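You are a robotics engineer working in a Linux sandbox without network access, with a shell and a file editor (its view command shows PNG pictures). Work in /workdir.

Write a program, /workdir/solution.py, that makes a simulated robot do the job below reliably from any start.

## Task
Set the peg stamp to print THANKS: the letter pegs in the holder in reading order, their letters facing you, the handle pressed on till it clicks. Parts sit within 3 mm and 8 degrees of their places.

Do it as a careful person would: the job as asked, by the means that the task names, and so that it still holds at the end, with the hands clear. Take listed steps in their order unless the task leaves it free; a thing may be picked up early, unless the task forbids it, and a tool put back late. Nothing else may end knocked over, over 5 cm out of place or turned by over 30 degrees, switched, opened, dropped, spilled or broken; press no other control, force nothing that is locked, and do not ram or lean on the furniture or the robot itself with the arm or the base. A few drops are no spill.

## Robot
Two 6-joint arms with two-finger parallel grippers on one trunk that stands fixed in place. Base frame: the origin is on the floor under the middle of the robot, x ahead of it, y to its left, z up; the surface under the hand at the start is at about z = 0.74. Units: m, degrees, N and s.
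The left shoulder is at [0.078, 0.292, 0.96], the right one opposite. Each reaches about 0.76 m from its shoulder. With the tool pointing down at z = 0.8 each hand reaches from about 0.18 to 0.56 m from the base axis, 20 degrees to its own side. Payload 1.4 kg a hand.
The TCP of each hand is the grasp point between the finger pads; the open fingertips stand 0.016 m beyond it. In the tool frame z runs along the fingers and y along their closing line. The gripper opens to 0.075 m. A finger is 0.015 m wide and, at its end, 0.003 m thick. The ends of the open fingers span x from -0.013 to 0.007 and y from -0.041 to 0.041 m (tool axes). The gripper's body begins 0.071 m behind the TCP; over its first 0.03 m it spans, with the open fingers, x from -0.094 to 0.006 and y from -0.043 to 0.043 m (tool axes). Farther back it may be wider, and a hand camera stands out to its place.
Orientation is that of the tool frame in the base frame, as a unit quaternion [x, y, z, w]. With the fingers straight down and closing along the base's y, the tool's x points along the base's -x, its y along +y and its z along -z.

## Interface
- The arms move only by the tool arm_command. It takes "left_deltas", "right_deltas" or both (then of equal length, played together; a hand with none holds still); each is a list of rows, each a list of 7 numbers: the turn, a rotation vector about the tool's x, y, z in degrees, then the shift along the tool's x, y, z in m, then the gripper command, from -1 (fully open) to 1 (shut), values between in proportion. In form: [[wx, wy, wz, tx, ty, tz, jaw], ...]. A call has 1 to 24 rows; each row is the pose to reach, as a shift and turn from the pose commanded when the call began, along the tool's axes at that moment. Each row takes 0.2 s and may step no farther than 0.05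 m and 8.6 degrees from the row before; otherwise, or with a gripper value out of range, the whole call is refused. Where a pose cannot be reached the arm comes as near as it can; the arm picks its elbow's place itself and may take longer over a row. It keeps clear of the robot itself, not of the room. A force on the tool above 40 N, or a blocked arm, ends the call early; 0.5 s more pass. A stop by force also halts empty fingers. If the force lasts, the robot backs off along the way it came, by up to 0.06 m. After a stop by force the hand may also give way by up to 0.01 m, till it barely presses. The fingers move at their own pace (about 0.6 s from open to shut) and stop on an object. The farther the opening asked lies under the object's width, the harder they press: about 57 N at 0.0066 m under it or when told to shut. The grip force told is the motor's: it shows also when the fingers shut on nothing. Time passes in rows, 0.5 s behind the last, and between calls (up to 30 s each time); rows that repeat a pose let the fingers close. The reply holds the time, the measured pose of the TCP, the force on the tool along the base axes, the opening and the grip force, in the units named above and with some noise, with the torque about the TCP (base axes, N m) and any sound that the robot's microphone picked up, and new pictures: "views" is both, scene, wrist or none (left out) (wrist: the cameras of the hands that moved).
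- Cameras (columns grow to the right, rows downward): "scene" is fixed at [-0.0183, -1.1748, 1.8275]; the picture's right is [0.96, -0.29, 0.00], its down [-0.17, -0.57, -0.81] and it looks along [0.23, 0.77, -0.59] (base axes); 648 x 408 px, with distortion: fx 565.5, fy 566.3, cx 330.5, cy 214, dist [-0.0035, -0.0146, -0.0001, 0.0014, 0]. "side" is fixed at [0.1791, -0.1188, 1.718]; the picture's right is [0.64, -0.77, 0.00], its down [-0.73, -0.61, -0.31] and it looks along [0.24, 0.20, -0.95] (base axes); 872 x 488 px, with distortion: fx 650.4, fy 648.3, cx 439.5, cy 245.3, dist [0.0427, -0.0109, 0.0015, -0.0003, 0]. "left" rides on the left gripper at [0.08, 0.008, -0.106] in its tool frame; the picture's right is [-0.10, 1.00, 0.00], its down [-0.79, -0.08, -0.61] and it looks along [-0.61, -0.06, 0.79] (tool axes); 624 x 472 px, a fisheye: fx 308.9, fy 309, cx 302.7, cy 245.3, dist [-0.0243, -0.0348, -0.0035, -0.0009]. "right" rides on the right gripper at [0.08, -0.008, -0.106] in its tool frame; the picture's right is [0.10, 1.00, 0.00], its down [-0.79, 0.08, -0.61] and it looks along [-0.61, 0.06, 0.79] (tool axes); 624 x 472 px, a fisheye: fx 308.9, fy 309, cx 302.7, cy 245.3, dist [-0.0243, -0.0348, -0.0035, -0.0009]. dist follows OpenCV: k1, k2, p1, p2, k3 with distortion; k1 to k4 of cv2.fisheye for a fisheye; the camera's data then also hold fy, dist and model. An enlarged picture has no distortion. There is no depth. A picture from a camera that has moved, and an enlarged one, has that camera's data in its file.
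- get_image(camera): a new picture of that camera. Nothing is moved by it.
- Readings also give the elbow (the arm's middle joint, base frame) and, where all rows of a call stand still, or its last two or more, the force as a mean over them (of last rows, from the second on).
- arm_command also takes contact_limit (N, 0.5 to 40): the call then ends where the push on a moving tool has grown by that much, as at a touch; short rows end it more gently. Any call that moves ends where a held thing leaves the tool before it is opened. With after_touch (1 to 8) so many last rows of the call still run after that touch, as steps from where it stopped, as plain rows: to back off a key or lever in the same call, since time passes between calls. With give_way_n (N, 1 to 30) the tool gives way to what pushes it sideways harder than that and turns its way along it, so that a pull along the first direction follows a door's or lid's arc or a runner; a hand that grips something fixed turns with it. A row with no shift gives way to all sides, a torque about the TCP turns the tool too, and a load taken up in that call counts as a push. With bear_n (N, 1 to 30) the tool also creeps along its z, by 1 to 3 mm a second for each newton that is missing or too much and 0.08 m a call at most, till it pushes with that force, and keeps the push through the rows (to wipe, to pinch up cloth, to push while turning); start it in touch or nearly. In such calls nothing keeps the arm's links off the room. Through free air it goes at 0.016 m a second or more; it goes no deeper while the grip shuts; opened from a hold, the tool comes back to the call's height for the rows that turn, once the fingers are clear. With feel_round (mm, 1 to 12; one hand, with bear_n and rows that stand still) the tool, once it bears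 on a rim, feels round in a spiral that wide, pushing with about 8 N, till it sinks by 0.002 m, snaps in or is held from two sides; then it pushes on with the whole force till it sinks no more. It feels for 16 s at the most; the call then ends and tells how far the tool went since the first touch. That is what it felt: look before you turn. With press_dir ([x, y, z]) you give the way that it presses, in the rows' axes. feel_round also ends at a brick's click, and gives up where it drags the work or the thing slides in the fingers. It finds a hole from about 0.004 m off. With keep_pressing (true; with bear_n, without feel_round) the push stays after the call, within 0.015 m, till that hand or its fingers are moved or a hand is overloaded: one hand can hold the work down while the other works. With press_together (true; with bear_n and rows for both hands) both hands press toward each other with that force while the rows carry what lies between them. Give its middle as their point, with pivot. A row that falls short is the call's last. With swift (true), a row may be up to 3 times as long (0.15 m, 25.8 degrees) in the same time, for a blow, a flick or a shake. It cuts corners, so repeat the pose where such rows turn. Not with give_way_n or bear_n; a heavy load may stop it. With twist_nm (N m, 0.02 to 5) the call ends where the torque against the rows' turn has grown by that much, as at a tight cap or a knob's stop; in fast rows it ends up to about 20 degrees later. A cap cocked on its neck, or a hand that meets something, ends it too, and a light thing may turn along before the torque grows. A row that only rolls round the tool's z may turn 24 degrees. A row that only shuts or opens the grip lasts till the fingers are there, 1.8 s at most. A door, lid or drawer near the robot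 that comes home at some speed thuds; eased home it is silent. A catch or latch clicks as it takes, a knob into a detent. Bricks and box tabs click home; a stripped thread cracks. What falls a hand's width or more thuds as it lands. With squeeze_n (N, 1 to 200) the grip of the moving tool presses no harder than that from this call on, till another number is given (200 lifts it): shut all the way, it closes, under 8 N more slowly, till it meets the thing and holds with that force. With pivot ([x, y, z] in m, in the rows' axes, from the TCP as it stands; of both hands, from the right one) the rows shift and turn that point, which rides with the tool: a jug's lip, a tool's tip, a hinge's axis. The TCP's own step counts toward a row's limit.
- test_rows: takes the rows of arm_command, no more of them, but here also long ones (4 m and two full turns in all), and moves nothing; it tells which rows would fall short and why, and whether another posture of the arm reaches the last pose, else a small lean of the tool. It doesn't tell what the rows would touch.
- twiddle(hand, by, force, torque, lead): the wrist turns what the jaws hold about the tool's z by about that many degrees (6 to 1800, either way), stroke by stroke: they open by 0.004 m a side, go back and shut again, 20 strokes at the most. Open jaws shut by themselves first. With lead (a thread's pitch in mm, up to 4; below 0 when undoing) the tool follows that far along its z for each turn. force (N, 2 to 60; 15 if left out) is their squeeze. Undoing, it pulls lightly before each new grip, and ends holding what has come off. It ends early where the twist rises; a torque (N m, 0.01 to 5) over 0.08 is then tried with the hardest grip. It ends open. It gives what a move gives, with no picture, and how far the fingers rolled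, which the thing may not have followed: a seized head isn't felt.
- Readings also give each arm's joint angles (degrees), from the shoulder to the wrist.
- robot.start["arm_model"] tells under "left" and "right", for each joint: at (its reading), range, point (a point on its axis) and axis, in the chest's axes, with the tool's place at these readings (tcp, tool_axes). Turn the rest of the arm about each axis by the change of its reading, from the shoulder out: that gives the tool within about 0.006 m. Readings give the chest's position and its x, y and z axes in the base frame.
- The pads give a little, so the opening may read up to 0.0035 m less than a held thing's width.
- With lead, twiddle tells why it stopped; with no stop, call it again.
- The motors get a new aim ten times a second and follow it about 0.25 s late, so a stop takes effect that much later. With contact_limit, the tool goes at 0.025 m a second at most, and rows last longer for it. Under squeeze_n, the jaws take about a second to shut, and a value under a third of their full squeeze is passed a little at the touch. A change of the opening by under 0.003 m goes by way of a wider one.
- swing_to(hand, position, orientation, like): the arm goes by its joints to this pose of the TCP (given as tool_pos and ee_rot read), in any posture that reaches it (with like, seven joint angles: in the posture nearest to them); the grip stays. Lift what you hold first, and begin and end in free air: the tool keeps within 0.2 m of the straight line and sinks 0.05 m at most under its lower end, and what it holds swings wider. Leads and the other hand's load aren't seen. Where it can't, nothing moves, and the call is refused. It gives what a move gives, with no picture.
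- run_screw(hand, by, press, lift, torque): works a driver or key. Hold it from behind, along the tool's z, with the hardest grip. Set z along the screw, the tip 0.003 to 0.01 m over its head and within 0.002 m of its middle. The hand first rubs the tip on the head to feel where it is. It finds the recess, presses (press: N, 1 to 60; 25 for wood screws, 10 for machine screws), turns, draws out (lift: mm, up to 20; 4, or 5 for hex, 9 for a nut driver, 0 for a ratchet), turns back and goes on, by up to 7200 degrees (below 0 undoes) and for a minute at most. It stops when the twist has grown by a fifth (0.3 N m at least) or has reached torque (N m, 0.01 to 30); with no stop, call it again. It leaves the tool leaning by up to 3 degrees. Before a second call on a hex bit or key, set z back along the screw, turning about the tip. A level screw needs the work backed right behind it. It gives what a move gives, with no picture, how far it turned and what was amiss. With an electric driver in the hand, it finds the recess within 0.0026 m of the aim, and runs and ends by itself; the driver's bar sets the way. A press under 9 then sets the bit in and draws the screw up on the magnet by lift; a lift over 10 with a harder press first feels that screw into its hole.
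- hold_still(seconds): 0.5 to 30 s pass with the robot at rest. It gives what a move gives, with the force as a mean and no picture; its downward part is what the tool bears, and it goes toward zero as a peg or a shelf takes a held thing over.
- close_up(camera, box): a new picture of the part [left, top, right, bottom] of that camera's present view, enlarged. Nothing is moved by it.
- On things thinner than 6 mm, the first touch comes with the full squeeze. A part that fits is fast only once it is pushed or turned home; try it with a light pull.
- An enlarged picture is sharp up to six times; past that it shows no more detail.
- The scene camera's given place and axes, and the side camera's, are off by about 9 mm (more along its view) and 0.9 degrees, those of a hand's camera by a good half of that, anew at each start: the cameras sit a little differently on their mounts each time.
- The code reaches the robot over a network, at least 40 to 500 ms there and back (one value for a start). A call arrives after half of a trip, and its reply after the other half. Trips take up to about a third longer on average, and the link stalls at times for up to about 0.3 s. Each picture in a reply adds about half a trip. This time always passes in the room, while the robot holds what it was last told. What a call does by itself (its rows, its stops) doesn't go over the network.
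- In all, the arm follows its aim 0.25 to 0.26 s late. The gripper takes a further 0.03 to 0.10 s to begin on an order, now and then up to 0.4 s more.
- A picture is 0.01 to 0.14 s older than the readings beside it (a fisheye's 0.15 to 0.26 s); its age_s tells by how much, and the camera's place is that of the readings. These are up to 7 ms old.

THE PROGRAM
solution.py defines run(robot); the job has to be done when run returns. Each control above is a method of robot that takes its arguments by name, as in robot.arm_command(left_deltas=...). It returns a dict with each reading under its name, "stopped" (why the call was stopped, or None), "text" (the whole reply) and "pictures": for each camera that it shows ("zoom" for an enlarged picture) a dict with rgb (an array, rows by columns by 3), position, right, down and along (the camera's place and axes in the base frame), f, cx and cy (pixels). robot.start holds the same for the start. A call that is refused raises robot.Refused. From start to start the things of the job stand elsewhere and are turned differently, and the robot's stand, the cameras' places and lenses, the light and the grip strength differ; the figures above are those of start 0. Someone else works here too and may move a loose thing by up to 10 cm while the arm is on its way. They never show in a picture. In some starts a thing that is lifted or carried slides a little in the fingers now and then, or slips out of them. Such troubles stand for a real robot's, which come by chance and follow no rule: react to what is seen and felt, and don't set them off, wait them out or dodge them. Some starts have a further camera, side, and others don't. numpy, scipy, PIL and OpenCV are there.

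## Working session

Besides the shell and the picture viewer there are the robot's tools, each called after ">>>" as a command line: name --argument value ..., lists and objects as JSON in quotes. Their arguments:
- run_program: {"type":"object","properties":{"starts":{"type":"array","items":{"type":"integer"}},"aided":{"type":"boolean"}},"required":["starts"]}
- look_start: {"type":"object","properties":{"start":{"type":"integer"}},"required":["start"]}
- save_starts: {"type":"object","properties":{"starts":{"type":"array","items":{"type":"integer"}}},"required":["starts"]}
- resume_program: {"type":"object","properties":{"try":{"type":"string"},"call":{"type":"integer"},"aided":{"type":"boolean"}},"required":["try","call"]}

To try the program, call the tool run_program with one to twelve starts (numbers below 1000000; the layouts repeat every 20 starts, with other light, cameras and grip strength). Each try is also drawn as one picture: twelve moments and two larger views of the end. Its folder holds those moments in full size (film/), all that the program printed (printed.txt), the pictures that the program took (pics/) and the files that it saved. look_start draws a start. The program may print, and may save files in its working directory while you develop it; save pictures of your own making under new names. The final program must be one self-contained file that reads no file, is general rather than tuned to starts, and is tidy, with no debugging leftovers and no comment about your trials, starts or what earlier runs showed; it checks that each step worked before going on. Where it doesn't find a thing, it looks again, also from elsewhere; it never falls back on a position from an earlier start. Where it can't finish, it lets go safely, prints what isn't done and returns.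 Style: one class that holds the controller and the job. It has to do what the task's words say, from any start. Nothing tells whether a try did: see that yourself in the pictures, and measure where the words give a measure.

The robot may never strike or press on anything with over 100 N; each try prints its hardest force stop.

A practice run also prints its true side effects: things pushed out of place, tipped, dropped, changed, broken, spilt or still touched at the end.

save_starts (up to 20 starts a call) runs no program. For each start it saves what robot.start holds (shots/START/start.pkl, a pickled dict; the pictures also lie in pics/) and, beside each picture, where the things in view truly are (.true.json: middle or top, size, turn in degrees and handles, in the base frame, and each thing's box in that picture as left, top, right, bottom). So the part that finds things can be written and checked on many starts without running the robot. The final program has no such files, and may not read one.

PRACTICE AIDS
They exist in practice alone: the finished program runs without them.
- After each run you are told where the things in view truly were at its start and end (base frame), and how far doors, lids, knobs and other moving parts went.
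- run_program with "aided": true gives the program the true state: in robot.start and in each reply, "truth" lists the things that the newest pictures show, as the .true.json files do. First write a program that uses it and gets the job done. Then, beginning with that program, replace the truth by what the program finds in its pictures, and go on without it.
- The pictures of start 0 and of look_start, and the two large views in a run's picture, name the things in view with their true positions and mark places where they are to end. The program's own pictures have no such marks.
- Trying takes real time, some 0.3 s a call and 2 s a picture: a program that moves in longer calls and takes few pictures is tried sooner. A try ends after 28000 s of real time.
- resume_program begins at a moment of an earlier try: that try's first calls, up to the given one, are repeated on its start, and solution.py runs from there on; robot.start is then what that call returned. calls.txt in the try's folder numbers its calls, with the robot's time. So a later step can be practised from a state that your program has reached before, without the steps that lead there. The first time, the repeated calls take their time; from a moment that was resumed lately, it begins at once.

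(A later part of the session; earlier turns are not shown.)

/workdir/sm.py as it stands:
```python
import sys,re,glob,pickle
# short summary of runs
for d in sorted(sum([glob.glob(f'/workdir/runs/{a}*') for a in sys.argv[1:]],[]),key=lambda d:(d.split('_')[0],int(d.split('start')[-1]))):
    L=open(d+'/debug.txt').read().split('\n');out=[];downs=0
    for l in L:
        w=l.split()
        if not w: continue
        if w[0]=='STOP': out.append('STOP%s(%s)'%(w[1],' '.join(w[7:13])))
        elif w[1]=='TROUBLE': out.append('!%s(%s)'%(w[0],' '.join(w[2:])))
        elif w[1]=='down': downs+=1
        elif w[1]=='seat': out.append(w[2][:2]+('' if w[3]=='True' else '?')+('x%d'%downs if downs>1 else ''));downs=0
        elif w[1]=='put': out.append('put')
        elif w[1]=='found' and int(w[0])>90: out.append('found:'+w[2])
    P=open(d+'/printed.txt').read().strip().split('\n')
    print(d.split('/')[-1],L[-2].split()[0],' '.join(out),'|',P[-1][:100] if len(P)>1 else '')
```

>>> run_program --starts '[5,6,8,9,11,12,16,17,18]' --aided true

```text
start 5: the program ran to its end; ended at 576 s after 313 calls; force stops 0; side effects: none; picture: runs/014_start5/film.png
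truly, at the start (base frame, m): letter peg middle [0.407, 0.013, 0.761], turned -67.0 degrees; letter peg middle [0.586, -0.098, 0.761], turned -143.0 degrees; letter peg middle [0.342, -0.131, 0.761], turned 68.0 degrees; letter peg middle [0.314, 0.046, 0.761], turned 102.0 degrees; letter peg middle [0.361, -0.033, 0.761], turned -168.0 degrees; letter peg middle [0.32, 0.084, 0.761], turned 32.0 degrees; stamp handle middle [0.314, 0.241, 0.753], turned -90.0 degrees; peg holder middle [0.475, 0.065, 0.758], turned -90.0 degrees; letter rack middle [0.475, 0.25, 0.75], turned -90.0 degrees; handle rest middle [0.575, 0.065, 0.749], turned -90.0 degrees; letter rack middle [0.475, -0.12, 0.75], turned -90.0 degrees; dispenser rod middle [0.572, -0.391, 0.766], turned -57.0 degrees; rod rest middle [0.6, -0.395, 0.753], turned -90.0 degrees; rod knob middle [0.626, -0.436, 0.764], turned 87.0 degrees; pink postal box right inner wall middle [0.423, 0.468, 0.741], turned to 0.0 degrees (shut 90.0, open 0.0); pink postal box right wall top middle [0.423, 0.494, 0.741], turned to 0.0 degrees (shut 90.0, open 0.0)
truly, at the end (base frame, m): letter peg middle [0.475, 0.115, 0.767], turned -90.0 degrees; letter peg middle [0.475, 0.095, 0.767], turned -90.0 degrees; letter peg middle [0.476, 0.076, 0.767], turned -90.0 degrees; letter peg middle [0.475, 0.056, 0.767], turned -90.0 degrees; letter peg middle [0.476, 0.036, 0.767], turned -90.0 degrees; letter peg middle [0.476, 0.016, 0.767], turned -90.0 degrees; stamp handle middle [0.314, 0.241, 0.753], turned -90.0 degrees; letter rack middle [0.475, 0.25, 0.75], turned -90.0 degrees; pink postal box right inner wall middle [0.423, 0.468, 0.741], turned to 0.0 degrees (shut 90.0, open 0.0); pink postal box right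 front ear middle [0.347, 0.524, 0.741], turned to -0.0 degrees (shut 90.0, open 0.0); pink postal box right wall top middle [0.423, 0.494, 0.741], turned to 0.0 degrees (shut 90.0, open 0.0); pink postal box right outer wall middle [0.423, 0.52, 0.741], turned to 0.0 degrees (shut 90.0, open 0.0); peg holder middle [0.476, 0.066, 0.758], turned -90.0 degrees; pink postal box right back ear middle [0.499, 0.524, 0.741], turned to 0.0 degrees (shut 90.0, open 0.0); pink postal box front wall middle [0.346, 0.635, 0.741], turned to 0.0 degrees (shut 90.0, open 0.0); dispenser rod middle [0.572, -0.391, 0.766], turned -57.0 degrees
truly, parts that move: pink postal box right inner wall turns from 90 (shut) to 0 (open) degrees: 0 at the start, 0 to 0 on the way, 0 at the end; pink postal box right wall top turns from 90 (shut) to 0 (open) degrees: 0 at the start, 0 to 0 on the way, 0 at the end; pink postal box right back ear turns from 90 (shut) to 0 (open) degrees: 0 at the start, 0 to 0 on the way, 0 at the end; pink postal box right outer wall turns from 90 (shut) to 0 (open) degrees: 0 at the start, 0 to 0 on the way, 0 at the end; pink postal box right front ear turns from 90 (shut) to 0 (open) degrees: -0 at the start, -0 to -0 on the way, -0 at the end; pink postal box front wall turns from 90 (shut) to 0 (open) degrees: 0 at the start, 0 to 0 on the way, 0 at the end; pink postal box back wall turns from 90 (shut) to 0 (open) degrees: -0 at the start, -0 to -0 on the way, -0 at the end; pink postal box right lid wing turns from 90 (shut) to 0 (open) degrees: 0 at the start, 0 to 0 on the way, 0 at the end
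cpu 88
Traceback (most recent call last):
  File "solution.py", line 1514, in run
    try: j.run()
         ~~~~~^^
  File "solution.py", line 1481, in run
    self.park(arm)
    ~~~~~~~~~^^^^^
  File "solution.py", line 867, in park
    self.travel(arm, self.parking(arm), rest=0)
    ~~~~~~~~~~~^^^^^^^^^^^^^^^^^^^^^^^^^^^^^^^^
  File "solution.py", line 857, in travel
    arrived = self.follow(arm, np.linspace(a, b, 60), pace, rest * (number == len(way)))
  File "solution.py", line 804, in follow
    arrived = self.send(arm, np.array(aims + aims[-1:] * rest), **options)
  File "solution.py", line 776, in send
    reply = self.robot.arm_command(**{arm.name + "_deltas": rows.tolist()}, **options)
  File "solution.py", line 1495, in f
    r=getattr(s.robot,n)(**k);s.log.append((n,k,s.strip(r)));s.take(r)
Refused: row 1 steps farther than a row can; nothing moved

start 6: the program ran to its end; ended at 666 s after 331 calls; force stops 0; side effects: none; picture: runs/014_start6/film.png
truly, at the start (base frame, m): letter peg middle [0.308, 0.117, 0.761], turned -124.0 degrees; letter peg middle [0.21, 0.194, 0.761], turned -8.0 degrees; letter peg middle [0.425, 0.177, 0.761], turned 97.0 degrees; letter peg middle [0.304, 0.028, 0.761], turned 142.0 degrees; letter peg middle [0.527, -0.123, 0.761], turned -80.0 degrees; letter peg middle [0.301, -0.015, 0.761], turned -44.0 degrees; stamp handle middle [0.44, 0.066, 0.765], turned -119.0 degrees; letter rack middle [0.375, 0.25, 0.75], turned -90.0 degrees; peg holder middle [0.375, 0.065, 0.758], turned -90.0 degrees; letter rack middle [0.375, -0.12, 0.75], turned -90.0 degrees; handle rest middle [0.475, 0.065, 0.749], turned -90.0 degrees; pink postal box right inner wall middle [0.323, 0.468, 0.741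], turned to 0.0 degrees (shut 90.0, open 0.0); leaflet middle [0.672, 0.073, 0.873], turned -90.0 degrees; pink postal box right wall top middle [0.323, 0.494, 0.741], turned to 0.0 degrees (shut 90.0, open 0.0); pink postal box right outer wall middle [0.323, 0.52, 0.741], turned to 0.0 degrees (shut 90.0, open 0.0); pink postal box right back ear middle [0.399, 0.524, 0.741], turned to 0.0 degrees (shut 90.0, open 0.0)
truly, at the end (base frame, m): letter peg middle [0.375, 0.114, 0.767], turned -91.0 degrees; letter peg middle [0.375, 0.094, 0.767], turned -91.0 degrees; letter peg middle [0.375, 0.074, 0.767], turned -90.0 degrees; letter peg middle [0.375, 0.054, 0.767], turned -90.0 degrees; letter peg middle [0.375, 0.034, 0.767], turned -90.0 degrees; letter peg middle [0.375, 0.015, 0.767], turned -90.0 degrees; stamp handle middle [0.375, 0.064, 0.8], turned 90.0 degrees; pink postal box right inner wall middle [0.323, 0.468, 0.741], turned to 0.0 degrees (shut 90.0, open 0.0); pink postal box right front ear middle [0.247, 0.524, 0.741], turned to -0.0 degrees (shut 90.0, open 0.0); pink postal box right wall top middle [0.323, 0.494, 0.741], turned to 0.0 degrees (shut 90.0, open 0.0); pink postal box right outer wall middle [0.323, 0.52, 0.741], turned to 0.0 degrees (shut 90.0, open 0.0); pink postal box right back ear middle [0.399, 0.524, 0.741], turned to 0.0 degrees (shut 90.0, open 0.0); pink postal box front wall middle [0.246, 0.635, 0.741], turned to 0.0 degrees (shut 90.0, open 0.0); dispenser rod middle [0.472, -0.391, 0.766], turned -57.0 degrees; letter rack middle [0.375, 0.25, 0.75], turned -90.0 degrees; pink postal box middle [0.323, 0.635, 0.741], turned -90.0 degrees
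truly, parts that move: pink postal box right inner wall turns from 90 (shut) to 0 (open) degrees: 0 at the start, 0 to 0 on the way, 0 at the end; pink postal box right wall top turns from 90 (shut) to 0 (open) degrees: 0 at the start, 0 to 0 on the way, 0 at the end; pink postal box right outer wall turns from 90 (shut) to 0 (open) degrees: 0 at the start, 0 to 0 on the way, 0 at the end; pink postal box right back ear turns from 90 (shut) to 0 (open) degrees: 0 at the start, 0 to 0 on the way, 0 at the end; pink postal box right front ear turns from 90 (shut) to 0 (open) degrees: -0 at the start, -0 to -0 on the way, -0 at the end; pink postal box right lid wing turns from 90 (shut) to 0 (open) degrees: 0 at the start, 0 to 0 on the way, 0 at the end; pink postal box front wall turns from 90 (shut) to 0 (open) degrees: 0 at the start, 0 to 0 on the way, 0 at the end
cpu 86

start 8: the program ran to its end; ended at 694 s after 346 calls; force stops 0; side effects: none; picture: runs/014_start8/film.png
truly, at the start (base frame, m): letter peg middle [0.253, 0.143, 0.761], turned -179.0 degrees; letter peg middle [0.256, -0.022, 0.761], turned 157.0 degrees; letter peg middle [0.292, 0.045, 0.761], turned 80.0 degrees; letter peg middle [0.279, 0.085, 0.761], turned 33.0 degrees; letter peg middle [0.497, -0.196, 0.761], turned -76.0 degrees; letter peg middle [0.516, 0.184, 0.761], turned 150.0 degrees; stamp handle middle [0.504, 0.001, 0.753], turned 112.0 degrees; letter rack middle [0.375, 0.15, 0.75], turned -90.0 degrees; peg holder middle [0.375, -0.035, 0.758], turned -90.0 degrees; letter rack middle [0.375, -0.22, 0.75], turned -90.0 degrees; handle rest middle [0.438, -0.047, 0.749], turned -86.0 degrees; pink postal box right inner wall middle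 [0.323, 0.368, 0.741], turned to 0.0 degrees (shut 90.0, open 0.0); pink postal box right wall top middle [0.323, 0.394, 0.741], turned to 0.0 degrees (shut 90.0, open 0.0); pink postal box right outer wall middle [0.323, 0.42, 0.741], turned to 0.0 degrees (shut 90.0, open 0.0); pink postal box right front ear middle [0.247, 0.424, 0.741], turned to -0.0 degrees (shut 90.0, open 0.0); leaflet middle [0.663, -0.064, 0.873], turned -88.0 degrees
truly, at the end (base frame, m): letter peg middle [0.375, 0.014, 0.767], turned -89.0 degrees; letter peg middle [0.375, -0.006, 0.767], turned -90.0 degrees; letter peg middle [0.374, -0.026, 0.767], turned -90.0 degrees; letter peg middle [0.374, -0.045, 0.767], turned -90.0 degrees; letter peg middle [0.375, -0.065, 0.767], turned -90.0 degrees; letter peg middle [0.374, -0.085, 0.767], turned -90.0 degrees; stamp handle middle [0.255, 0.025, 0.753], turned -143.0 degrees; peg holder middle [0.374, -0.035, 0.758], turned -90.0 degrees; letter rack middle [0.375, 0.15, 0.75], turned -90.0 degrees; handle rest middle [0.438, -0.047, 0.749], turned -86.0 degrees; pink postal box right front ear middle [0.247, 0.424, 0.741], turned to -0.0 degrees (shut 90.0, open 0.0); pink postal box right outer wall middle [0.323, 0.42, 0.741], turned to 0.0 degrees (shut 90.0, open 0.0); pink postal box front wall middle [0.246, 0.535, 0.741], turned to 0.0 degrees (shut 90.0, open 0.0); pink postal box right wall top middle [0.323, 0.394, 0.741], turned to 0.0 degrees (shut 90.0, open 0.0); pink postal box right inner wall middle [0.323, 0.368, 0.741], turned to 0.0 degrees (shut 90.0, open 0.0); pink postal box middle [0.323, 0.535, 0.741], turned -90.0 degrees
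truly, parts that move: pink postal box right inner wall turns from 90 (shut) to 0 (open) degrees: 0 at the start, 0 to 0 on the way, 0 at the end; pink postal box right wall top turns from 90 (shut) to 0 (open) degrees: 0 at the start, 0 to 0 on the way, 0 at the end; pink postal box right outer wall turns from 90 (shut) to 0 (open) degrees: 0 at the start, 0 to 0 on the way, 0 at the end; pink postal box right front ear turns from 90 (shut) to 0 (open) degrees: -0 at the start, -0 to -0 on the way, -0 at the end; pink postal box front wall turns from 90 (shut) to 0 (open) degrees: 0 at the start, 0 to 0 on the way, 0 at the end; pink postal box right back ear turns from 90 (shut) to 0 (open) degrees: 0 at the start, 0 to 0 on the way, 0 at the end; pink postal box back wall turns from 90 (shut) to 0 (open) degrees: -0 at the start, -0 to -0 on the way, -0 at the end; pink postal box left front ear turns from 90 (shut) to 0 (open) degrees: -0 at the start, -0 to -0 on the way, -0 at the end
cpu 87
Traceback (most recent call last):
  File "solution.py", line 1514, in run
    try: j.run()
         ~~~~~^^
  File "solution.py", line 1475, in run
    self.step(part)
    ~~~~~~~~~^^^^^^
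  File "solution.py", line 1459, in step
    self.fetch(part)
    ~~~~~~~~~~^^^^^^
  File "solution.py", line 1434, in fetch
    self.inspect(part)
    ~~~~~~~~~~~~^^^^^^
  File "solution.py", line 1242, in inspect
    arm = self.face(self.around(part, 6 * MM), [0.2, 0.25, 0.31], [view.pose[:3, 3] for view in views], part)
  File "solution.py", line 1227, in face
    self.travel(arm, q)
    ~~~~~~~~~~~^^^^^^^^
  File "solution.py", line 851, in travel
    self.park(self.other(arm))
    ~~~~~~~~~^^^^^^^^^^^^^^^^^
  File "solution.py", line 867, in park
    self.travel(arm, self.parking(arm), rest=0)
    ~~~~~~~~~~~^^^^^^^^^^^^^^^^^^^^^^^^^^^^^^^^
  File "solution.py", line 857, in travel
    arrived = self.follow(arm, np.linspace(a, b, 60), pace, rest * (number == len(way)))
  File "solution.py", line 804, in follow
    arrived = self.send(arm, np.array(aims + aims[-1:] * rest), **options)
  File "solution.py", line 776, in send
    reply = self.robot.arm_command(**{arm.name + "_deltas": rows.tolist()}, **options)
  File "solution.py", line 1495, in f
    r=getattr(s.robot,n)(**k);s.log.append((n,k,s.strip(r)));s.take(r)
Refused: row 1 steps farther than a row can; nothing moved

start 9: the program ran to its end; ended at 288 s after 135 calls; force stops 0; side effects: none; picture: runs/014_start9/film.png
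truly, at the start (base frame, m): letter peg middle [0.397, 0.32, 0.761], turned -113.0 degrees; letter peg middle [0.306, -0.051, 0.761], turned 77.0 degrees; letter peg middle [0.534, 0.044, 0.761], turned -25.0 degrees; letter peg middle [0.274, 0.057, 0.761], turned 138.0 degrees; letter peg middle [0.269, -0.021, 0.761], turned -83.0 degrees; letter peg middle [0.337, 0.321, 0.761], turned -20.0 degrees; stamp handle middle [0.497, -0.193, 0.753], turned 87.0 degrees; letter rack middle [0.375, 0.2, 0.75], turned -90.0 degrees; letter rack middle [0.375, -0.17, 0.75], turned -90.0 degrees; peg holder middle [0.375, 0.015, 0.758], turned -90.0 degrees; handle rest middle [0.475, 0.015, 0.749], turned -90.0 degrees; pink postal box right inner wall middle [0.323, 0.418, 0.741], turned to 0.0 degrees (shut 90.0, open 0.0); pink postal box right wall top middle [0.323, 0.444, 0.741], turned to 0.0 degrees (shut 90.0, open 0.0); pink postal box right outer wall middle [0.323, 0.47, 0.741], turned to 0.0 degrees (shut 90.0, open 0.0); pink postal box right back ear middle [0.399, 0.474, 0.741], turned to 0.0 degrees (shut 90.0, open 0.0); pink postal box right front ear middle [0.247, 0.474, 0.741], turned to -0.0 degrees (shut 90.0, open 0.0)
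truly, at the end (base frame, m): letter peg middle [0.376, 0.065, 0.767], turned -90.0 degrees; letter peg middle [0.223, 0.049, 0.761], turned -18.0 degrees; letter peg middle [0.534, 0.044, 0.761], turned -25.0 degrees; letter peg middle [0.274, 0.057, 0.761], turned 138.0 degrees; letter peg middle [0.269, -0.021, 0.761], turned -83.0 degrees; letter peg middle [0.337, 0.321, 0.761], turned -20.0 degrees; stamp handle middle [0.497, -0.193, 0.753], turned 87.0 degrees; peg holder middle [0.376, 0.015, 0.758], turned -90.0 degrees; pink postal box right front ear middle [0.247, 0.474, 0.741], turned to -0.0 degrees (shut 90.0, open 0.0); pink postal box right wall top middle [0.323, 0.444, 0.741], turned to 0.0 degrees (shut 90.0, open 0.0); pink postal box right inner wall middle [0.323, 0.418, 0.741], turned to 0.0 degrees (shut 90.0, open 0.0); pink postal box right outer wall middle [0.323, 0.47, 0.741], turned to 0.0 degrees (shut 90.0, open 0.0); letter rack middle [0.375, 0.2, 0.75], turned -90.0 degrees; letter rack middle [0.375, -0.17, 0.75], turned -90.0 degrees; pink postal box front wall middle [0.246, 0.585, 0.741], turned to 0.0 degrees (shut 90.0, open 0.0); pink postal box right back ear middle [0.399, 0.474, 0.741], turned to 0.0 degrees (shut 90.0, open 0.0)
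truly, parts that move: pink postal box right inner wall turns from 90 (shut) to 0 (open) degrees: 0 at the start, 0 to 0 on the way, 0 at the end; pink postal box right wall top turns from 90 (shut) to 0 (open) degrees: 0 at the start, 0 to 0 on the way, 0 at the end; pink postal box right outer wall turns from 90 (shut) to 0 (open) degrees: 0 at the start, 0 to 0 on the way, 0 at the end; pink postal box right back ear turns from 90 (shut) to 0 (open) degrees: 0 at the start, 0 to 0 on the way, 0 at the end; pink postal box right front ear turns from 90 (shut) to 0 (open) degrees: -0 at the start, -0 to -0 on the way, -0 at the end; pink postal box front wall turns from 90 (shut) to 0 (open) degrees: 0 at the start, 0 to 0 on the way, 0 at the end; pink postal box back wall turns from 90 (shut) to 0 (open) degrees: -0 at the start, -0 to -0 on the way, -0 at the end; pink postal box right lid wing turns from 90 (shut) to 0 (open) degrees: 0 at the start, 0 to 0 on the way, 0 at the end
cpu 80
Traceback (most recent call last):
  File "solution.py", line 1514, in run
    try: j.run()
         ~~~~~^^
  File "solution.py", line 1475, in run
    self.step(part)
    ~~~~~~~~~^^^^^^
  File "solution.py", line 1459, in step
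    self.fetch(part)
    ~~~~~~~~~~^^^^^^
  File "solution.py", line 1434, in fetch
    self.inspect(part)
    ~~~~~~~~~~~~^^^^^^
  File "solution.py", line 1242, in inspect
    arm = self.face(self.around(part, 6 * MM), [0.2, 0.25, 0.31], [view.pose[:3, 3] for view in views], part)
  File "solution.py", line 1227, in face
    self.travel(arm, q)
    ~~~~~~~~~~~^^^^^^^^
  File "solution.py", line 857, in travel
    arrived = self.follow(arm, np.linspace(a, b, 60), pace, rest * (number == len(way)))
  File "solution.py", line 804, in follow
    arrived = self.send(arm, np.array(aims + aims[-1:] * rest), **options)
  File "solution.py", line 776, in send
    reply = self.robot.arm_command(**{arm.name + "_deltas": rows.tolist()}, **options)
  File "solution.py", line 1495, in f
    r=getattr(s.robot,n)(**k);s.log.append((n,k,s.strip(r)));s.take(r)
Refused: row 1 steps farther than a row can; nothing moved

start 11: the program ran to its end; ended at 734 s after 389 calls; force stops 0; side effects: none; picture: runs/014_start11/film.png
truly, at the start (base frame, m): letter peg middle [0.395, -0.053, 0.761], turned 36.0 degrees; letter peg middle [0.348, 0.01, 0.761], turned 27.0 degrees; letter peg middle [0.612, -0.249, 0.761], turned 78.0 degrees; letter peg middle [0.32, 0.068, 0.761], turned 129.0 degrees; letter peg middle [0.378, -0.2, 0.761], turned 41.0 degrees; letter peg middle [0.562, -0.201, 0.761], turned 59.0 degrees; stamp handle middle [0.646, -0.12, 0.761], turned -94.0 degrees; letter rack middle [0.475, -0.27, 0.75], turned -90.0 degrees; peg holder middle [0.475, -0.085, 0.758], turned -90.0 degrees; letter rack middle [0.475, 0.1, 0.75], turned -90.0 degrees; handle rest middle [0.575, -0.085, 0.749], turned -90.0 degrees; pink postal box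 right inner wall middle [0.423, 0.318, 0.741], turned to 0.0 degrees (shut 90.0, open 0.0); dispenser rod middle [0.572, -0.541, 0.766], turned -57.0 degrees; pink postal box right wall top middle [0.423, 0.344, 0.741], turned to 0.0 degrees (shut 90.0, open 0.0); pink postal box right front ear middle [0.347, 0.374, 0.741], turned to -0.0 degrees (shut 90.0, open 0.0); pink postal box right outer wall middle [0.423, 0.37, 0.741], turned to 0.0 degrees (shut 90.0, open 0.0)
truly, at the end (base frame, m): letter peg middle [0.475, -0.035, 0.767], turned -90.0 degrees; letter peg middle [0.475, -0.055, 0.767], turned -90.0 degrees; letter peg middle [0.476, -0.075, 0.767], turned -90.0 degrees; letter peg middle [0.476, -0.095, 0.767], turned -90.0 degrees; letter peg middle [0.476, -0.115, 0.767], turned -89.0 degrees; letter peg middle [0.475, -0.134, 0.767], turned -90.0 degrees; stamp handle middle [0.476, -0.085, 0.8], turned -90.0 degrees; pink postal box front wall middle [0.346, 0.485, 0.741], turned to 0.0 degrees (shut 90.0, open 0.0); pink postal box left front ear middle [0.347, 0.597, 0.741], turned to -0.0 degrees (shut 90.0, open 0.0); pink postal box middle [0.423, 0.485, 0.741], turned -90.0 degrees; pink postal box right inner wall middle [0.423, 0.318, 0.741], turned to 0.0 degrees (shut 90.0, open 0.0); pink postal box left outer wall middle [0.423, 0.6, 0.741], turned to 0.0 degrees (shut 90.0, open 0.0); pink postal box left wall top middle [0.423, 0.626, 0.741], turned to 0.0 degrees (shut 90.0, open 0.0); pink postal box back wall middle [0.5, 0.485, 0.741], turned to -0.0 degrees (shut 90.0, open 0.0); pink postal box right back ear middle [0.499, 0.374, 0.741], turned to 0.0 degrees (shut 90.0, open 0.0); letter rack middle [0.475, -0.27, 0.75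], turned -90.0 degrees
truly, parts that move: pink postal box right inner wall turns from 90 (shut) to 0 (open) degrees: 0 at the start, 0 to 0 on the way, 0 at the end; pink postal box right wall top turns from 90 (shut) to 0 (open) degrees: 0 at the start, 0 to 0 on the way, 0 at the end; pink postal box right front ear turns from 90 (shut) to 0 (open) degrees: -0 at the start, -0 to -0 on the way, -0 at the end; pink postal box right outer wall turns from 90 (shut) to 0 (open) degrees: 0 at the start, 0 to 0 on the way, 0 at the end; pink postal box right back ear turns from 90 (shut) to 0 (open) degrees: 0 at the start, 0 to 0 on the way, 0 at the end; pink postal box front wall turns from 90 (shut) to 0 (open) degrees: 0 at the start, 0 to 0 on the way, 0 at the end; pink postal box left front ear turns from 90 (shut) to 0 (open) degrees: -0 at the start, -0 to -0 on the way, -0 at the end; pink postal box left outer wall turns from 90 (shut) to 0 (open) degrees: 0 at the start, 0 to 0 on the way, 0 at the end
cpu 88

start 12: the program ran to its end; ended at 444 s after 211 calls; force stops 0; side effects: none; picture: runs/014_start12/film.png
truly, at the start (base frame, m): letter peg middle [0.566, -0.1, 0.761], turned 54.0 degrees; letter peg middle [0.333, -0.059, 0.761], turned -26.0 degrees; letter peg middle [0.459, -0.056, 0.761], turned -53.0 degrees; letter peg middle [0.573, 0.13, 0.761], turned 173.0 degrees; letter peg middle [0.521, -0.082, 0.761], turned 52.0 degrees; letter peg middle [0.468, 0.059, 0.761], turned 171.0 degrees; stamp handle middle [0.311, 0.109, 0.753], turned 67.0 degrees; peg holder middle [0.425, 0.065, 0.758], turned -90.0 degrees; letter rack middle [0.425, -0.12, 0.75], turned -90.0 degrees; letter rack middle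 [0.425, 0.25, 0.75], turned -90.0 degrees; handle rest middle [0.525, 0.065, 0.749], turned -90.0 degrees; dispenser rod middle [0.522, -0.391, 0.766], turned -57.0 degrees; pink postal box right inner wall middle [0.373, 0.468, 0.741], turned to 0.0 degrees (shut 90.0, open 0.0); rod rest middle [0.55, -0.395, 0.753], turned -90.0 degrees; leaflet middle [0.718, 0.073, 0.873], turned -89.0 degrees; pink postal box right wall top middle [0.373, 0.494, 0.741], turned to 0.0 degrees (shut 90.0, open 0.0)
truly, at the end (base frame, m): letter peg middle [0.425, 0.115, 0.767], turned -90.0 degrees; letter peg middle [0.426, 0.096, 0.767], turned -90.0 degrees; letter peg middle [0.425, 0.076, 0.767], turned -89.0 degrees; letter peg middle [0.251, 0.3, 0.761], turned -115.0 degrees; letter peg middle [0.521, -0.082, 0.761], turned 52.0 degrees; letter peg middle [0.468, 0.059, 0.761], turned 171.0 degrees; stamp handle middle [0.311, 0.109, 0.753], turned 67.0 degrees; letter rack middle [0.425, 0.25, 0.75], turned -90.0 degrees; pink postal box right inner wall middle [0.373, 0.468, 0.741], turned to 0.0 degrees (shut 90.0, open 0.0); pink postal box right front ear middle [0.297, 0.524, 0.741], turned to -0.0 degrees (shut 90.0, open 0.0); pink postal box right wall top middle [0.373, 0.494, 0.741], turned to 0.0 degrees (shut 90.0, open 0.0); pink postal box right outer wall middle [0.373, 0.52, 0.741], turned to 0.0 degrees (shut 90.0, open 0.0); peg holder middle [0.425, 0.066, 0.758], turned -90.0 degrees; pink postal box right back ear middle [0.449, 0.524, 0.741], turned to 0.0 degrees (shut 90.0, open 0.0); dispenser rod middle [0.522, -0.391, 0.766], turned -57.0 degrees; pink postal box front wall middle [0.296, 0.635, 0.741], turned to 0.0 degrees (shut 90.0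, open 0.0)
truly, parts that move: pink postal box right inner wall turns from 90 (shut) to 0 (open) degrees: 0 at the start, 0 to 0 on the way, 0 at the end; pink postal box right wall top turns from 90 (shut) to 0 (open) degrees: 0 at the start, 0 to 0 on the way, 0 at the end; pink postal box right front ear turns from 90 (shut) to 0 (open) degrees: -0 at the start, -0 to -0 on the way, -0 at the end; pink postal box right outer wall turns from 90 (shut) to 0 (open) degrees: 0 at the start, 0 to 0 on the way, 0 at the end; pink postal box front wall turns from 90 (shut) to 0 (open) degrees: 0 at the start, 0 to 0 on the way, 0 at the end; pink postal box right back ear turns from 90 (shut) to 0 (open) degrees: 0 at the start, 0 to 0 on the way, 0 at the end; pink postal box right lid wing turns from 90 (shut) to 0 (open) degrees: 0 at the start, 0 to 0 on the way, 0 at the end
cpu 93
Traceback (most recent call last):
  File "solution.py", line 1514, in run
    try: j.run()
         ~~~~~^^
  File "solution.py", line 1475, in run
    self.step(part)
    ~~~~~~~~~^^^^^^
  File "solution.py", line 1459, in step
    self.fetch(part)
    ~~~~~~~~~~^^^^^^
  File "solution.py", line 1434, in fetch
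    self.inspect(part)
    ~~~~~~~~~~~~^^^^^^
  File "solution.py", line 1242, in inspect
    arm = self.face(self.around(part, 6 * MM), [0.2, 0.25, 0.31], [view.pose[:3, 3] for view in views], part)
  File "solution.py", line 1227, in face
    self.travel(arm, q)
    ~~~~~~~~~~~^^^^^^^^
  File "solution.py", line 857, in travel
    arrived = self.follow(arm, np.linspace(a, b, 60), pace, rest * (number == len(way)))
  File "solution.py", line 804, in follow
    arrived = self.send(arm, np.array(aims + aims[-1:] * rest), **options)
  File "solution.py", line 776, in send
    reply = self.robot.arm_command(**{arm.name + "_deltas": rows.tolist()}, **options)
  File "solution.py", line 1495, in f
    r=getattr(s.robot,n)(**k);s.log.append((n,k,s.strip(r)));s.take(r)
Refused: row 1 steps farther than a row can; nothing moved

start 16: the program ran to its end; ended at 696 s after 328 calls; force stops 0; side effects: none; picture: runs/014_start16/film.png
truly, at the start (base frame, m): letter peg middle [0.415, -0.091, 0.761], turned 176.0 degrees; letter peg middle [0.298, -0.011, 0.761], turned 131.0 degrees; letter peg middle [0.297, 0.052, 0.761], turned -167.0 degrees; letter peg middle [0.205, 0.205, 0.761], turned 176.0 degrees; letter peg middle [0.247, 0.141, 0.761], turned 85.0 degrees; letter peg middle [0.269, -0.119, 0.761], turned 8.0 degrees; stamp handle middle [0.547, -0.012, 0.765], turned 100.0 degrees; letter rack middle [0.375, 0.2, 0.75], turned -90.0 degrees; letter rack middle [0.375, -0.17, 0.75], turned -90.0 degrees; peg holder middle [0.375, 0.015, 0.758], turned -90.0 degrees; handle rest middle [0.475, 0.015, 0.749], turned -90.0 degrees; pink postal box right inner wall middle [0.323, 0.418, 0.741], turned to 0.0 degrees (shut 90.0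, open 0.0); pink postal box right wall top middle [0.323, 0.444, 0.741], turned to 0.0 degrees (shut 90.0, open 0.0); dispenser rod middle [0.472, -0.441, 0.766], turned -57.0 degrees; pink postal box right outer wall middle [0.323, 0.47, 0.741], turned to 0.0 degrees (shut 90.0, open 0.0); pink postal box right front ear middle [0.247, 0.474, 0.741], turned to -0.0 degrees (shut 90.0, open 0.0)
truly, at the end (base frame, m): letter peg middle [0.375, 0.064, 0.767], turned -90.0 degrees; letter peg middle [0.375, 0.044, 0.767], turned -91.0 degrees; letter peg middle [0.375, 0.025, 0.767], turned -90.0 degrees; letter peg middle [0.375, 0.004, 0.767], turned -91.0 degrees; letter peg middle [0.374, -0.016, 0.767], turned -90.0 degrees; letter peg middle [0.374, -0.035, 0.767], turned -90.0 degrees; stamp handle middle [0.547, -0.012, 0.765], turned 100.0 degrees; pink postal box right front ear middle [0.247, 0.474, 0.741], turned to -0.0 degrees (shut 90.0, open 0.0); pink postal box right inner wall middle [0.323, 0.418, 0.741], turned to 0.0 degrees (shut 90.0, open 0.0); pink postal box right wall top middle [0.323, 0.444, 0.741], turned to 0.0 degrees (shut 90.0, open 0.0); pink postal box right outer wall middle [0.323, 0.47, 0.741], turned to 0.0 degrees (shut 90.0, open 0.0); pink postal box right back ear middle [0.399, 0.474, 0.741], turned to 0.0 degrees (shut 90.0, open 0.0); pink postal box front wall middle [0.246, 0.585, 0.741], turned to 0.0 degrees (shut 90.0, open 0.0); pink postal box middle [0.323, 0.585, 0.741], turned -90.0 degrees; dispenser rod middle [0.472, -0.441, 0.766], turned -57.0 degrees; pink postal box back wall middle [0.401, 0.585, 0.741], turned to -0.0 degrees (shut 90.0, open 0.0)
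truly, parts that move: pink postal box right inner wall turns from 90 (shut) to 0 (open) degrees: 0 at the start, 0 to 0 on the way, 0 at the end; pink postal box right wall top turns from 90 (shut) to 0 (open) degrees: 0 at the start, 0 to 0 on the way, 0 at the end; pink postal box right outer wall turns from 90 (shut) to 0 (open) degrees: 0 at the start, 0 to 0 on the way, 0 at the end; pink postal box right front ear turns from 90 (shut) to 0 (open) degrees: -0 at the start, -0 to -0 on the way, -0 at the end; pink postal box front wall turns from 90 (shut) to 0 (open) degrees: 0 at the start, 0 to 0 on the way, 0 at the end; pink postal box right back ear turns from 90 (shut) to 0 (open) degrees: 0 at the start, 0 to 0 on the way, 0 at the end; pink postal box back wall turns from 90 (shut) to 0 (open) degrees: -0 at the start, -0 to -0 on the way, -0 at the end
cpu 103

start 17: the program ran to its end; ended at 826 s after 383 calls; force stops 0; side effects: none; picture: runs/014_start17/film.png
truly, at the start (base frame, m): letter peg middle [0.395, 0.296, 0.761], turned -92.0 degrees; letter peg middle [0.577, -0.129, 0.761], turned -66.0 degrees; letter peg middle [0.32, -0.08, 0.761], turned -5.0 degrees; letter peg middle [0.362, -0.005, 0.761], turned 155.0 degrees; letter peg middle [0.336, 0.117, 0.761], turned 163.0 degrees; letter peg middle [0.556, 0.132, 0.761], turned 97.0 degrees; stamp handle middle [0.547, 0.264, 0.753], turned 125.0 degrees; letter rack middle [0.425, 0.2, 0.75], turned -90.0 degrees; peg holder middle [0.425, 0.015, 0.758], turned -90.0 degrees; pink postal box right inner wall middle [0.373, 0.418, 0.741], turned to 0.0 degrees (shut 90.0, open 0.0); pink postal box right wall top middle [0.373, 0.444, 0.741],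 turned to 0.0 degrees (shut 90.0, open 0.0); pink postal box right outer wall middle [0.373, 0.47, 0.741], turned to 0.0 degrees (shut 90.0, open 0.0); pink postal box right front ear middle [0.297, 0.474, 0.741], turned to -0.0 degrees (shut 90.0, open 0.0); letter rack middle [0.425, -0.17, 0.75], turned -90.0 degrees; pink postal box right back ear middle [0.449, 0.474, 0.741], turned to 0.0 degrees (shut 90.0, open 0.0); handle rest middle [0.525, 0.015, 0.749], turned -90.0 degrees
truly, at the end (base frame, m): letter peg middle [0.425, 0.065, 0.767], turned -90.0 degrees; letter peg middle [0.425, 0.045, 0.767], turned -90.0 degrees; letter peg middle [0.425, 0.025, 0.767], turned -90.0 degrees; letter peg middle [0.425, 0.005, 0.767], turned -90.0 degrees; letter peg middle [0.426, -0.014, 0.767], turned -90.0 degrees; letter peg middle [0.426, -0.034, 0.767], turned -90.0 degrees; stamp handle middle [0.547, 0.264, 0.753], turned 125.0 degrees; pink postal box right front ear middle [0.297, 0.474, 0.741], turned to -0.0 degrees (shut 90.0, open 0.0); pink postal box right wall top middle [0.373, 0.444, 0.741], turned to 0.0 degrees (shut 90.0, open 0.0); pink postal box right outer wall middle [0.373, 0.47, 0.741], turned to 0.0 degrees (shut 90.0, open 0.0); pink postal box right inner wall middle [0.373, 0.418, 0.741], turned to 0.0 degrees (shut 90.0, open 0.0); pink postal box front wall middle [0.296, 0.585, 0.741], turned to 0.0 degrees (shut 90.0, open 0.0); pink postal box middle [0.373, 0.585, 0.741], turned -90.0 degrees; pink postal box right back ear middle [0.449, 0.474, 0.741], turned to 0.0 degrees (shut 90.0, open 0.0); pink postal box back wall middle [0.45, 0.585, 0.741], turned to -0.0 degrees (shut 90.0, open 0.0); dispenser rod middle [0.522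, -0.441, 0.766], turned -57.0 degrees
truly, parts that move: pink postal box right inner wall turns from 90 (shut) to 0 (open) degrees: 0 at the start, 0 to 0 on the way, 0 at the end; pink postal box right wall top turns from 90 (shut) to 0 (open) degrees: 0 at the start, 0 to 0 on the way, 0 at the end; pink postal box right outer wall turns from 90 (shut) to 0 (open) degrees: 0 at the start, 0 to 0 on the way, 0 at the end; pink postal box right front ear turns from 90 (shut) to 0 (open) degrees: -0 at the start, -0 to -0 on the way, -0 at the end; pink postal box right back ear turns from 90 (shut) to 0 (open) degrees: 0 at the start, 0 to 0 on the way, 0 at the end; pink postal box right lid wing turns from 90 (shut) to 0 (open) degrees: 0 at the start, 0 to 0 on the way, 0 at the end; pink postal box front wall turns from 90 (shut) to 0 (open) degrees: 0 at the start, 0 to 0 on the way, 0 at the end; pink postal box back wall turns from 90 (shut) to 0 (open) degrees: -0 at the start, -0 to -0 on the way, -0 at the end
cpu 85

start 18: the program ran to its end; ended at 69 s after 34 calls; force stops 0; side effects: none; picture: runs/014_start18/film.png
truly, at the start (base frame, m): letter peg middle [0.435, 0.045, 0.761], turned 62.0 degrees; letter peg middle [0.647, -0.211, 0.761], turned -156.0 degrees; letter peg middle [0.44, 0.004, 0.761], turned -134.0 degrees; letter peg middle [0.385, 0.115, 0.761], turned 32.0 degrees; letter peg middle [0.385, -0.068, 0.761], turned 116.0 degrees; letter peg middle [0.453, -0.043, 0.761], turned 176.0 degrees; stamp handle middle [0.577, -0.111, 0.764], turned 10.0 degrees; letter rack middle [0.525, -0.22, 0.75], turned -90.0 degrees; peg holder middle [0.525, -0.034, 0.758], turned -90.0 degrees; letter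 rack middle [0.525, 0.15, 0.75], turned -90.0 degrees; handle rest middle [0.625, -0.035, 0.749], turned -90.0 degrees
truly, at the end (base frame, m): letter peg middle [0.435, 0.045, 0.761], turned 62.0 degrees; letter peg middle [0.647, -0.211, 0.761], turned -156.0 degrees; letter peg middle [0.44, 0.004, 0.761], turned -134.0 degrees; letter peg middle [0.385, 0.115, 0.761], turned 32.0 degrees; letter peg middle [0.385, -0.068, 0.761], turned 116.0 degrees; letter peg middle [0.453, -0.043, 0.761], turned 176.0 degrees; stamp handle middle [0.577, -0.111, 0.764], turned 10.0 degrees; peg holder middle [0.525, -0.034, 0.758], turned -90.0 degrees; handle rest middle [0.625, -0.035, 0.749], turned -90.0 degrees; letter rack middle [0.525, 0.15, 0.75], turned -90.0 degrees; letter rack middle [0.525, -0.22, 0.75], turned -90.0 degrees; leaflet middle [0.811, 0.075, 0.873], turned -88.0 degrees; pink postal box right inner wall middle [0.473, 0.368, 0.741], turned to 0.0 degrees (shut 90.0, open 0.0); dispenser rod middle [0.622, -0.491, 0.766], turned -57.0 degrees
truly, parts that move: pink postal box right inner wall turns from 90 (shut) to 0 (open) degrees: 0 at the start, 0 to 0 on the way, 0 at the end; pink postal box right wall top turns from 90 (shut) to 0 (open) degrees: 0 at the start, 0 to 0 on the way, 0 at the end; pink postal box right front ear turns from 90 (shut) to 0 (open) degrees: -0 at the start, -0 to -0 on the way, -0 at the end; pink postal box right outer wall turns from 90 (shut) to 0 (open) degrees: 0 at the start, 0 to 0 on the way, 0 at the end; pink postal box right back ear turns from 90 (shut) to 0 (open) degrees: 0 at the start, 0 to 0 on the way, 0 at the end; pink postal box right lid wing turns from 90 (shut) to 0 (open) degrees: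 0 at the start, 0 to 0 on the way, 0 at the end
Traceback (most recent call last):
  File "solution.py", line 1514, in run
    try: j.run()
         ~~~~~^^
  File "solution.py", line 1468, in run
    self.survey()
    ~~~~~~~~~~~^^
  File "solution.py", line 1512, in survey
    def survey(): _s();dump(j,'state.pkl');print('cpu',round(time.process_time()-t))
                  ~~^^
  File "solution.py", line 1025, in survey
    views.append(self.survey_step(arm, visited[-1]))
                 ~~~~~~~~~~~~~~~~^^^^^^^^^^^^^^^^^^
  File "solution.py", line 989, in survey_step
    self.travel(arm, q)
    ~~~~~~~~~~~^^^^^^^^
  File "solution.py", line 859, in travel
    raise Trouble("the arm was stopped on its way")
<run_path>.Trouble: the arm was stopped on its way
```

```bash
cd /workdir; python sm.py 014
```

```text
014_start5 312 T Hx2 put A !198(N is not as it was) N K S !306(handle could not be measured) !308(the arm was stopped on its way) !309(the arm was stopped on its way) !310(the arm was stopped on its way) !311(the arm was stopped on its way) !312(the arm was stopped on its way) | Refused: row 1 steps farther than a row can; nothing moved
014_start6 330 Tx4 H A N Kx4 S put hax4 | 
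014_start8 345 T H put Ax4 N K put S put !345(the arm was stopped on its way) | Refused: row 1 steps farther than a row can; nothing moved
014_start9 132 T put !132(the fingers did not close well on H) | Refused: row 1 steps farther than a row can; nothing moved
014_start11 388 T Hx2 put A N K S !287(handle is not as it was) !309(handle is not as it was) put ha | 
014_start12 209 put T H A put !209(the arm was stopped on its way) | Refused: row 1 steps farther than a row can; nothing moved
014_start16 327 T H Ax4 put N Kx2 S !287(there is no way to move handle) !295(there is no way to move handle) !303(there is no way to move handle) !311(there is no way to move handle) !319(there is no way to move handle) !327(there is no way to move handle) | 
014_start17 382 T put H A N? !213(N is not home) N K put S !328(handle is not as it was) !342(handle is not as it was) !353(handle is not as it was) !364(handle is not as it was) !371(handle is not as it was) !382(handle is not as it was) | Traceback (most recent call last):
  File "/workdir/sm.py", line 4, in <module>
    L=open(d+'/debug.txt').read().split('\n');out=[];downs=0
      ~~~~^^^^^^^^^^^^^^^^
FileNotFoundError: [Errno 2] No such file or directory: '/workdir/runs/014_start18/debug.txt'
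```

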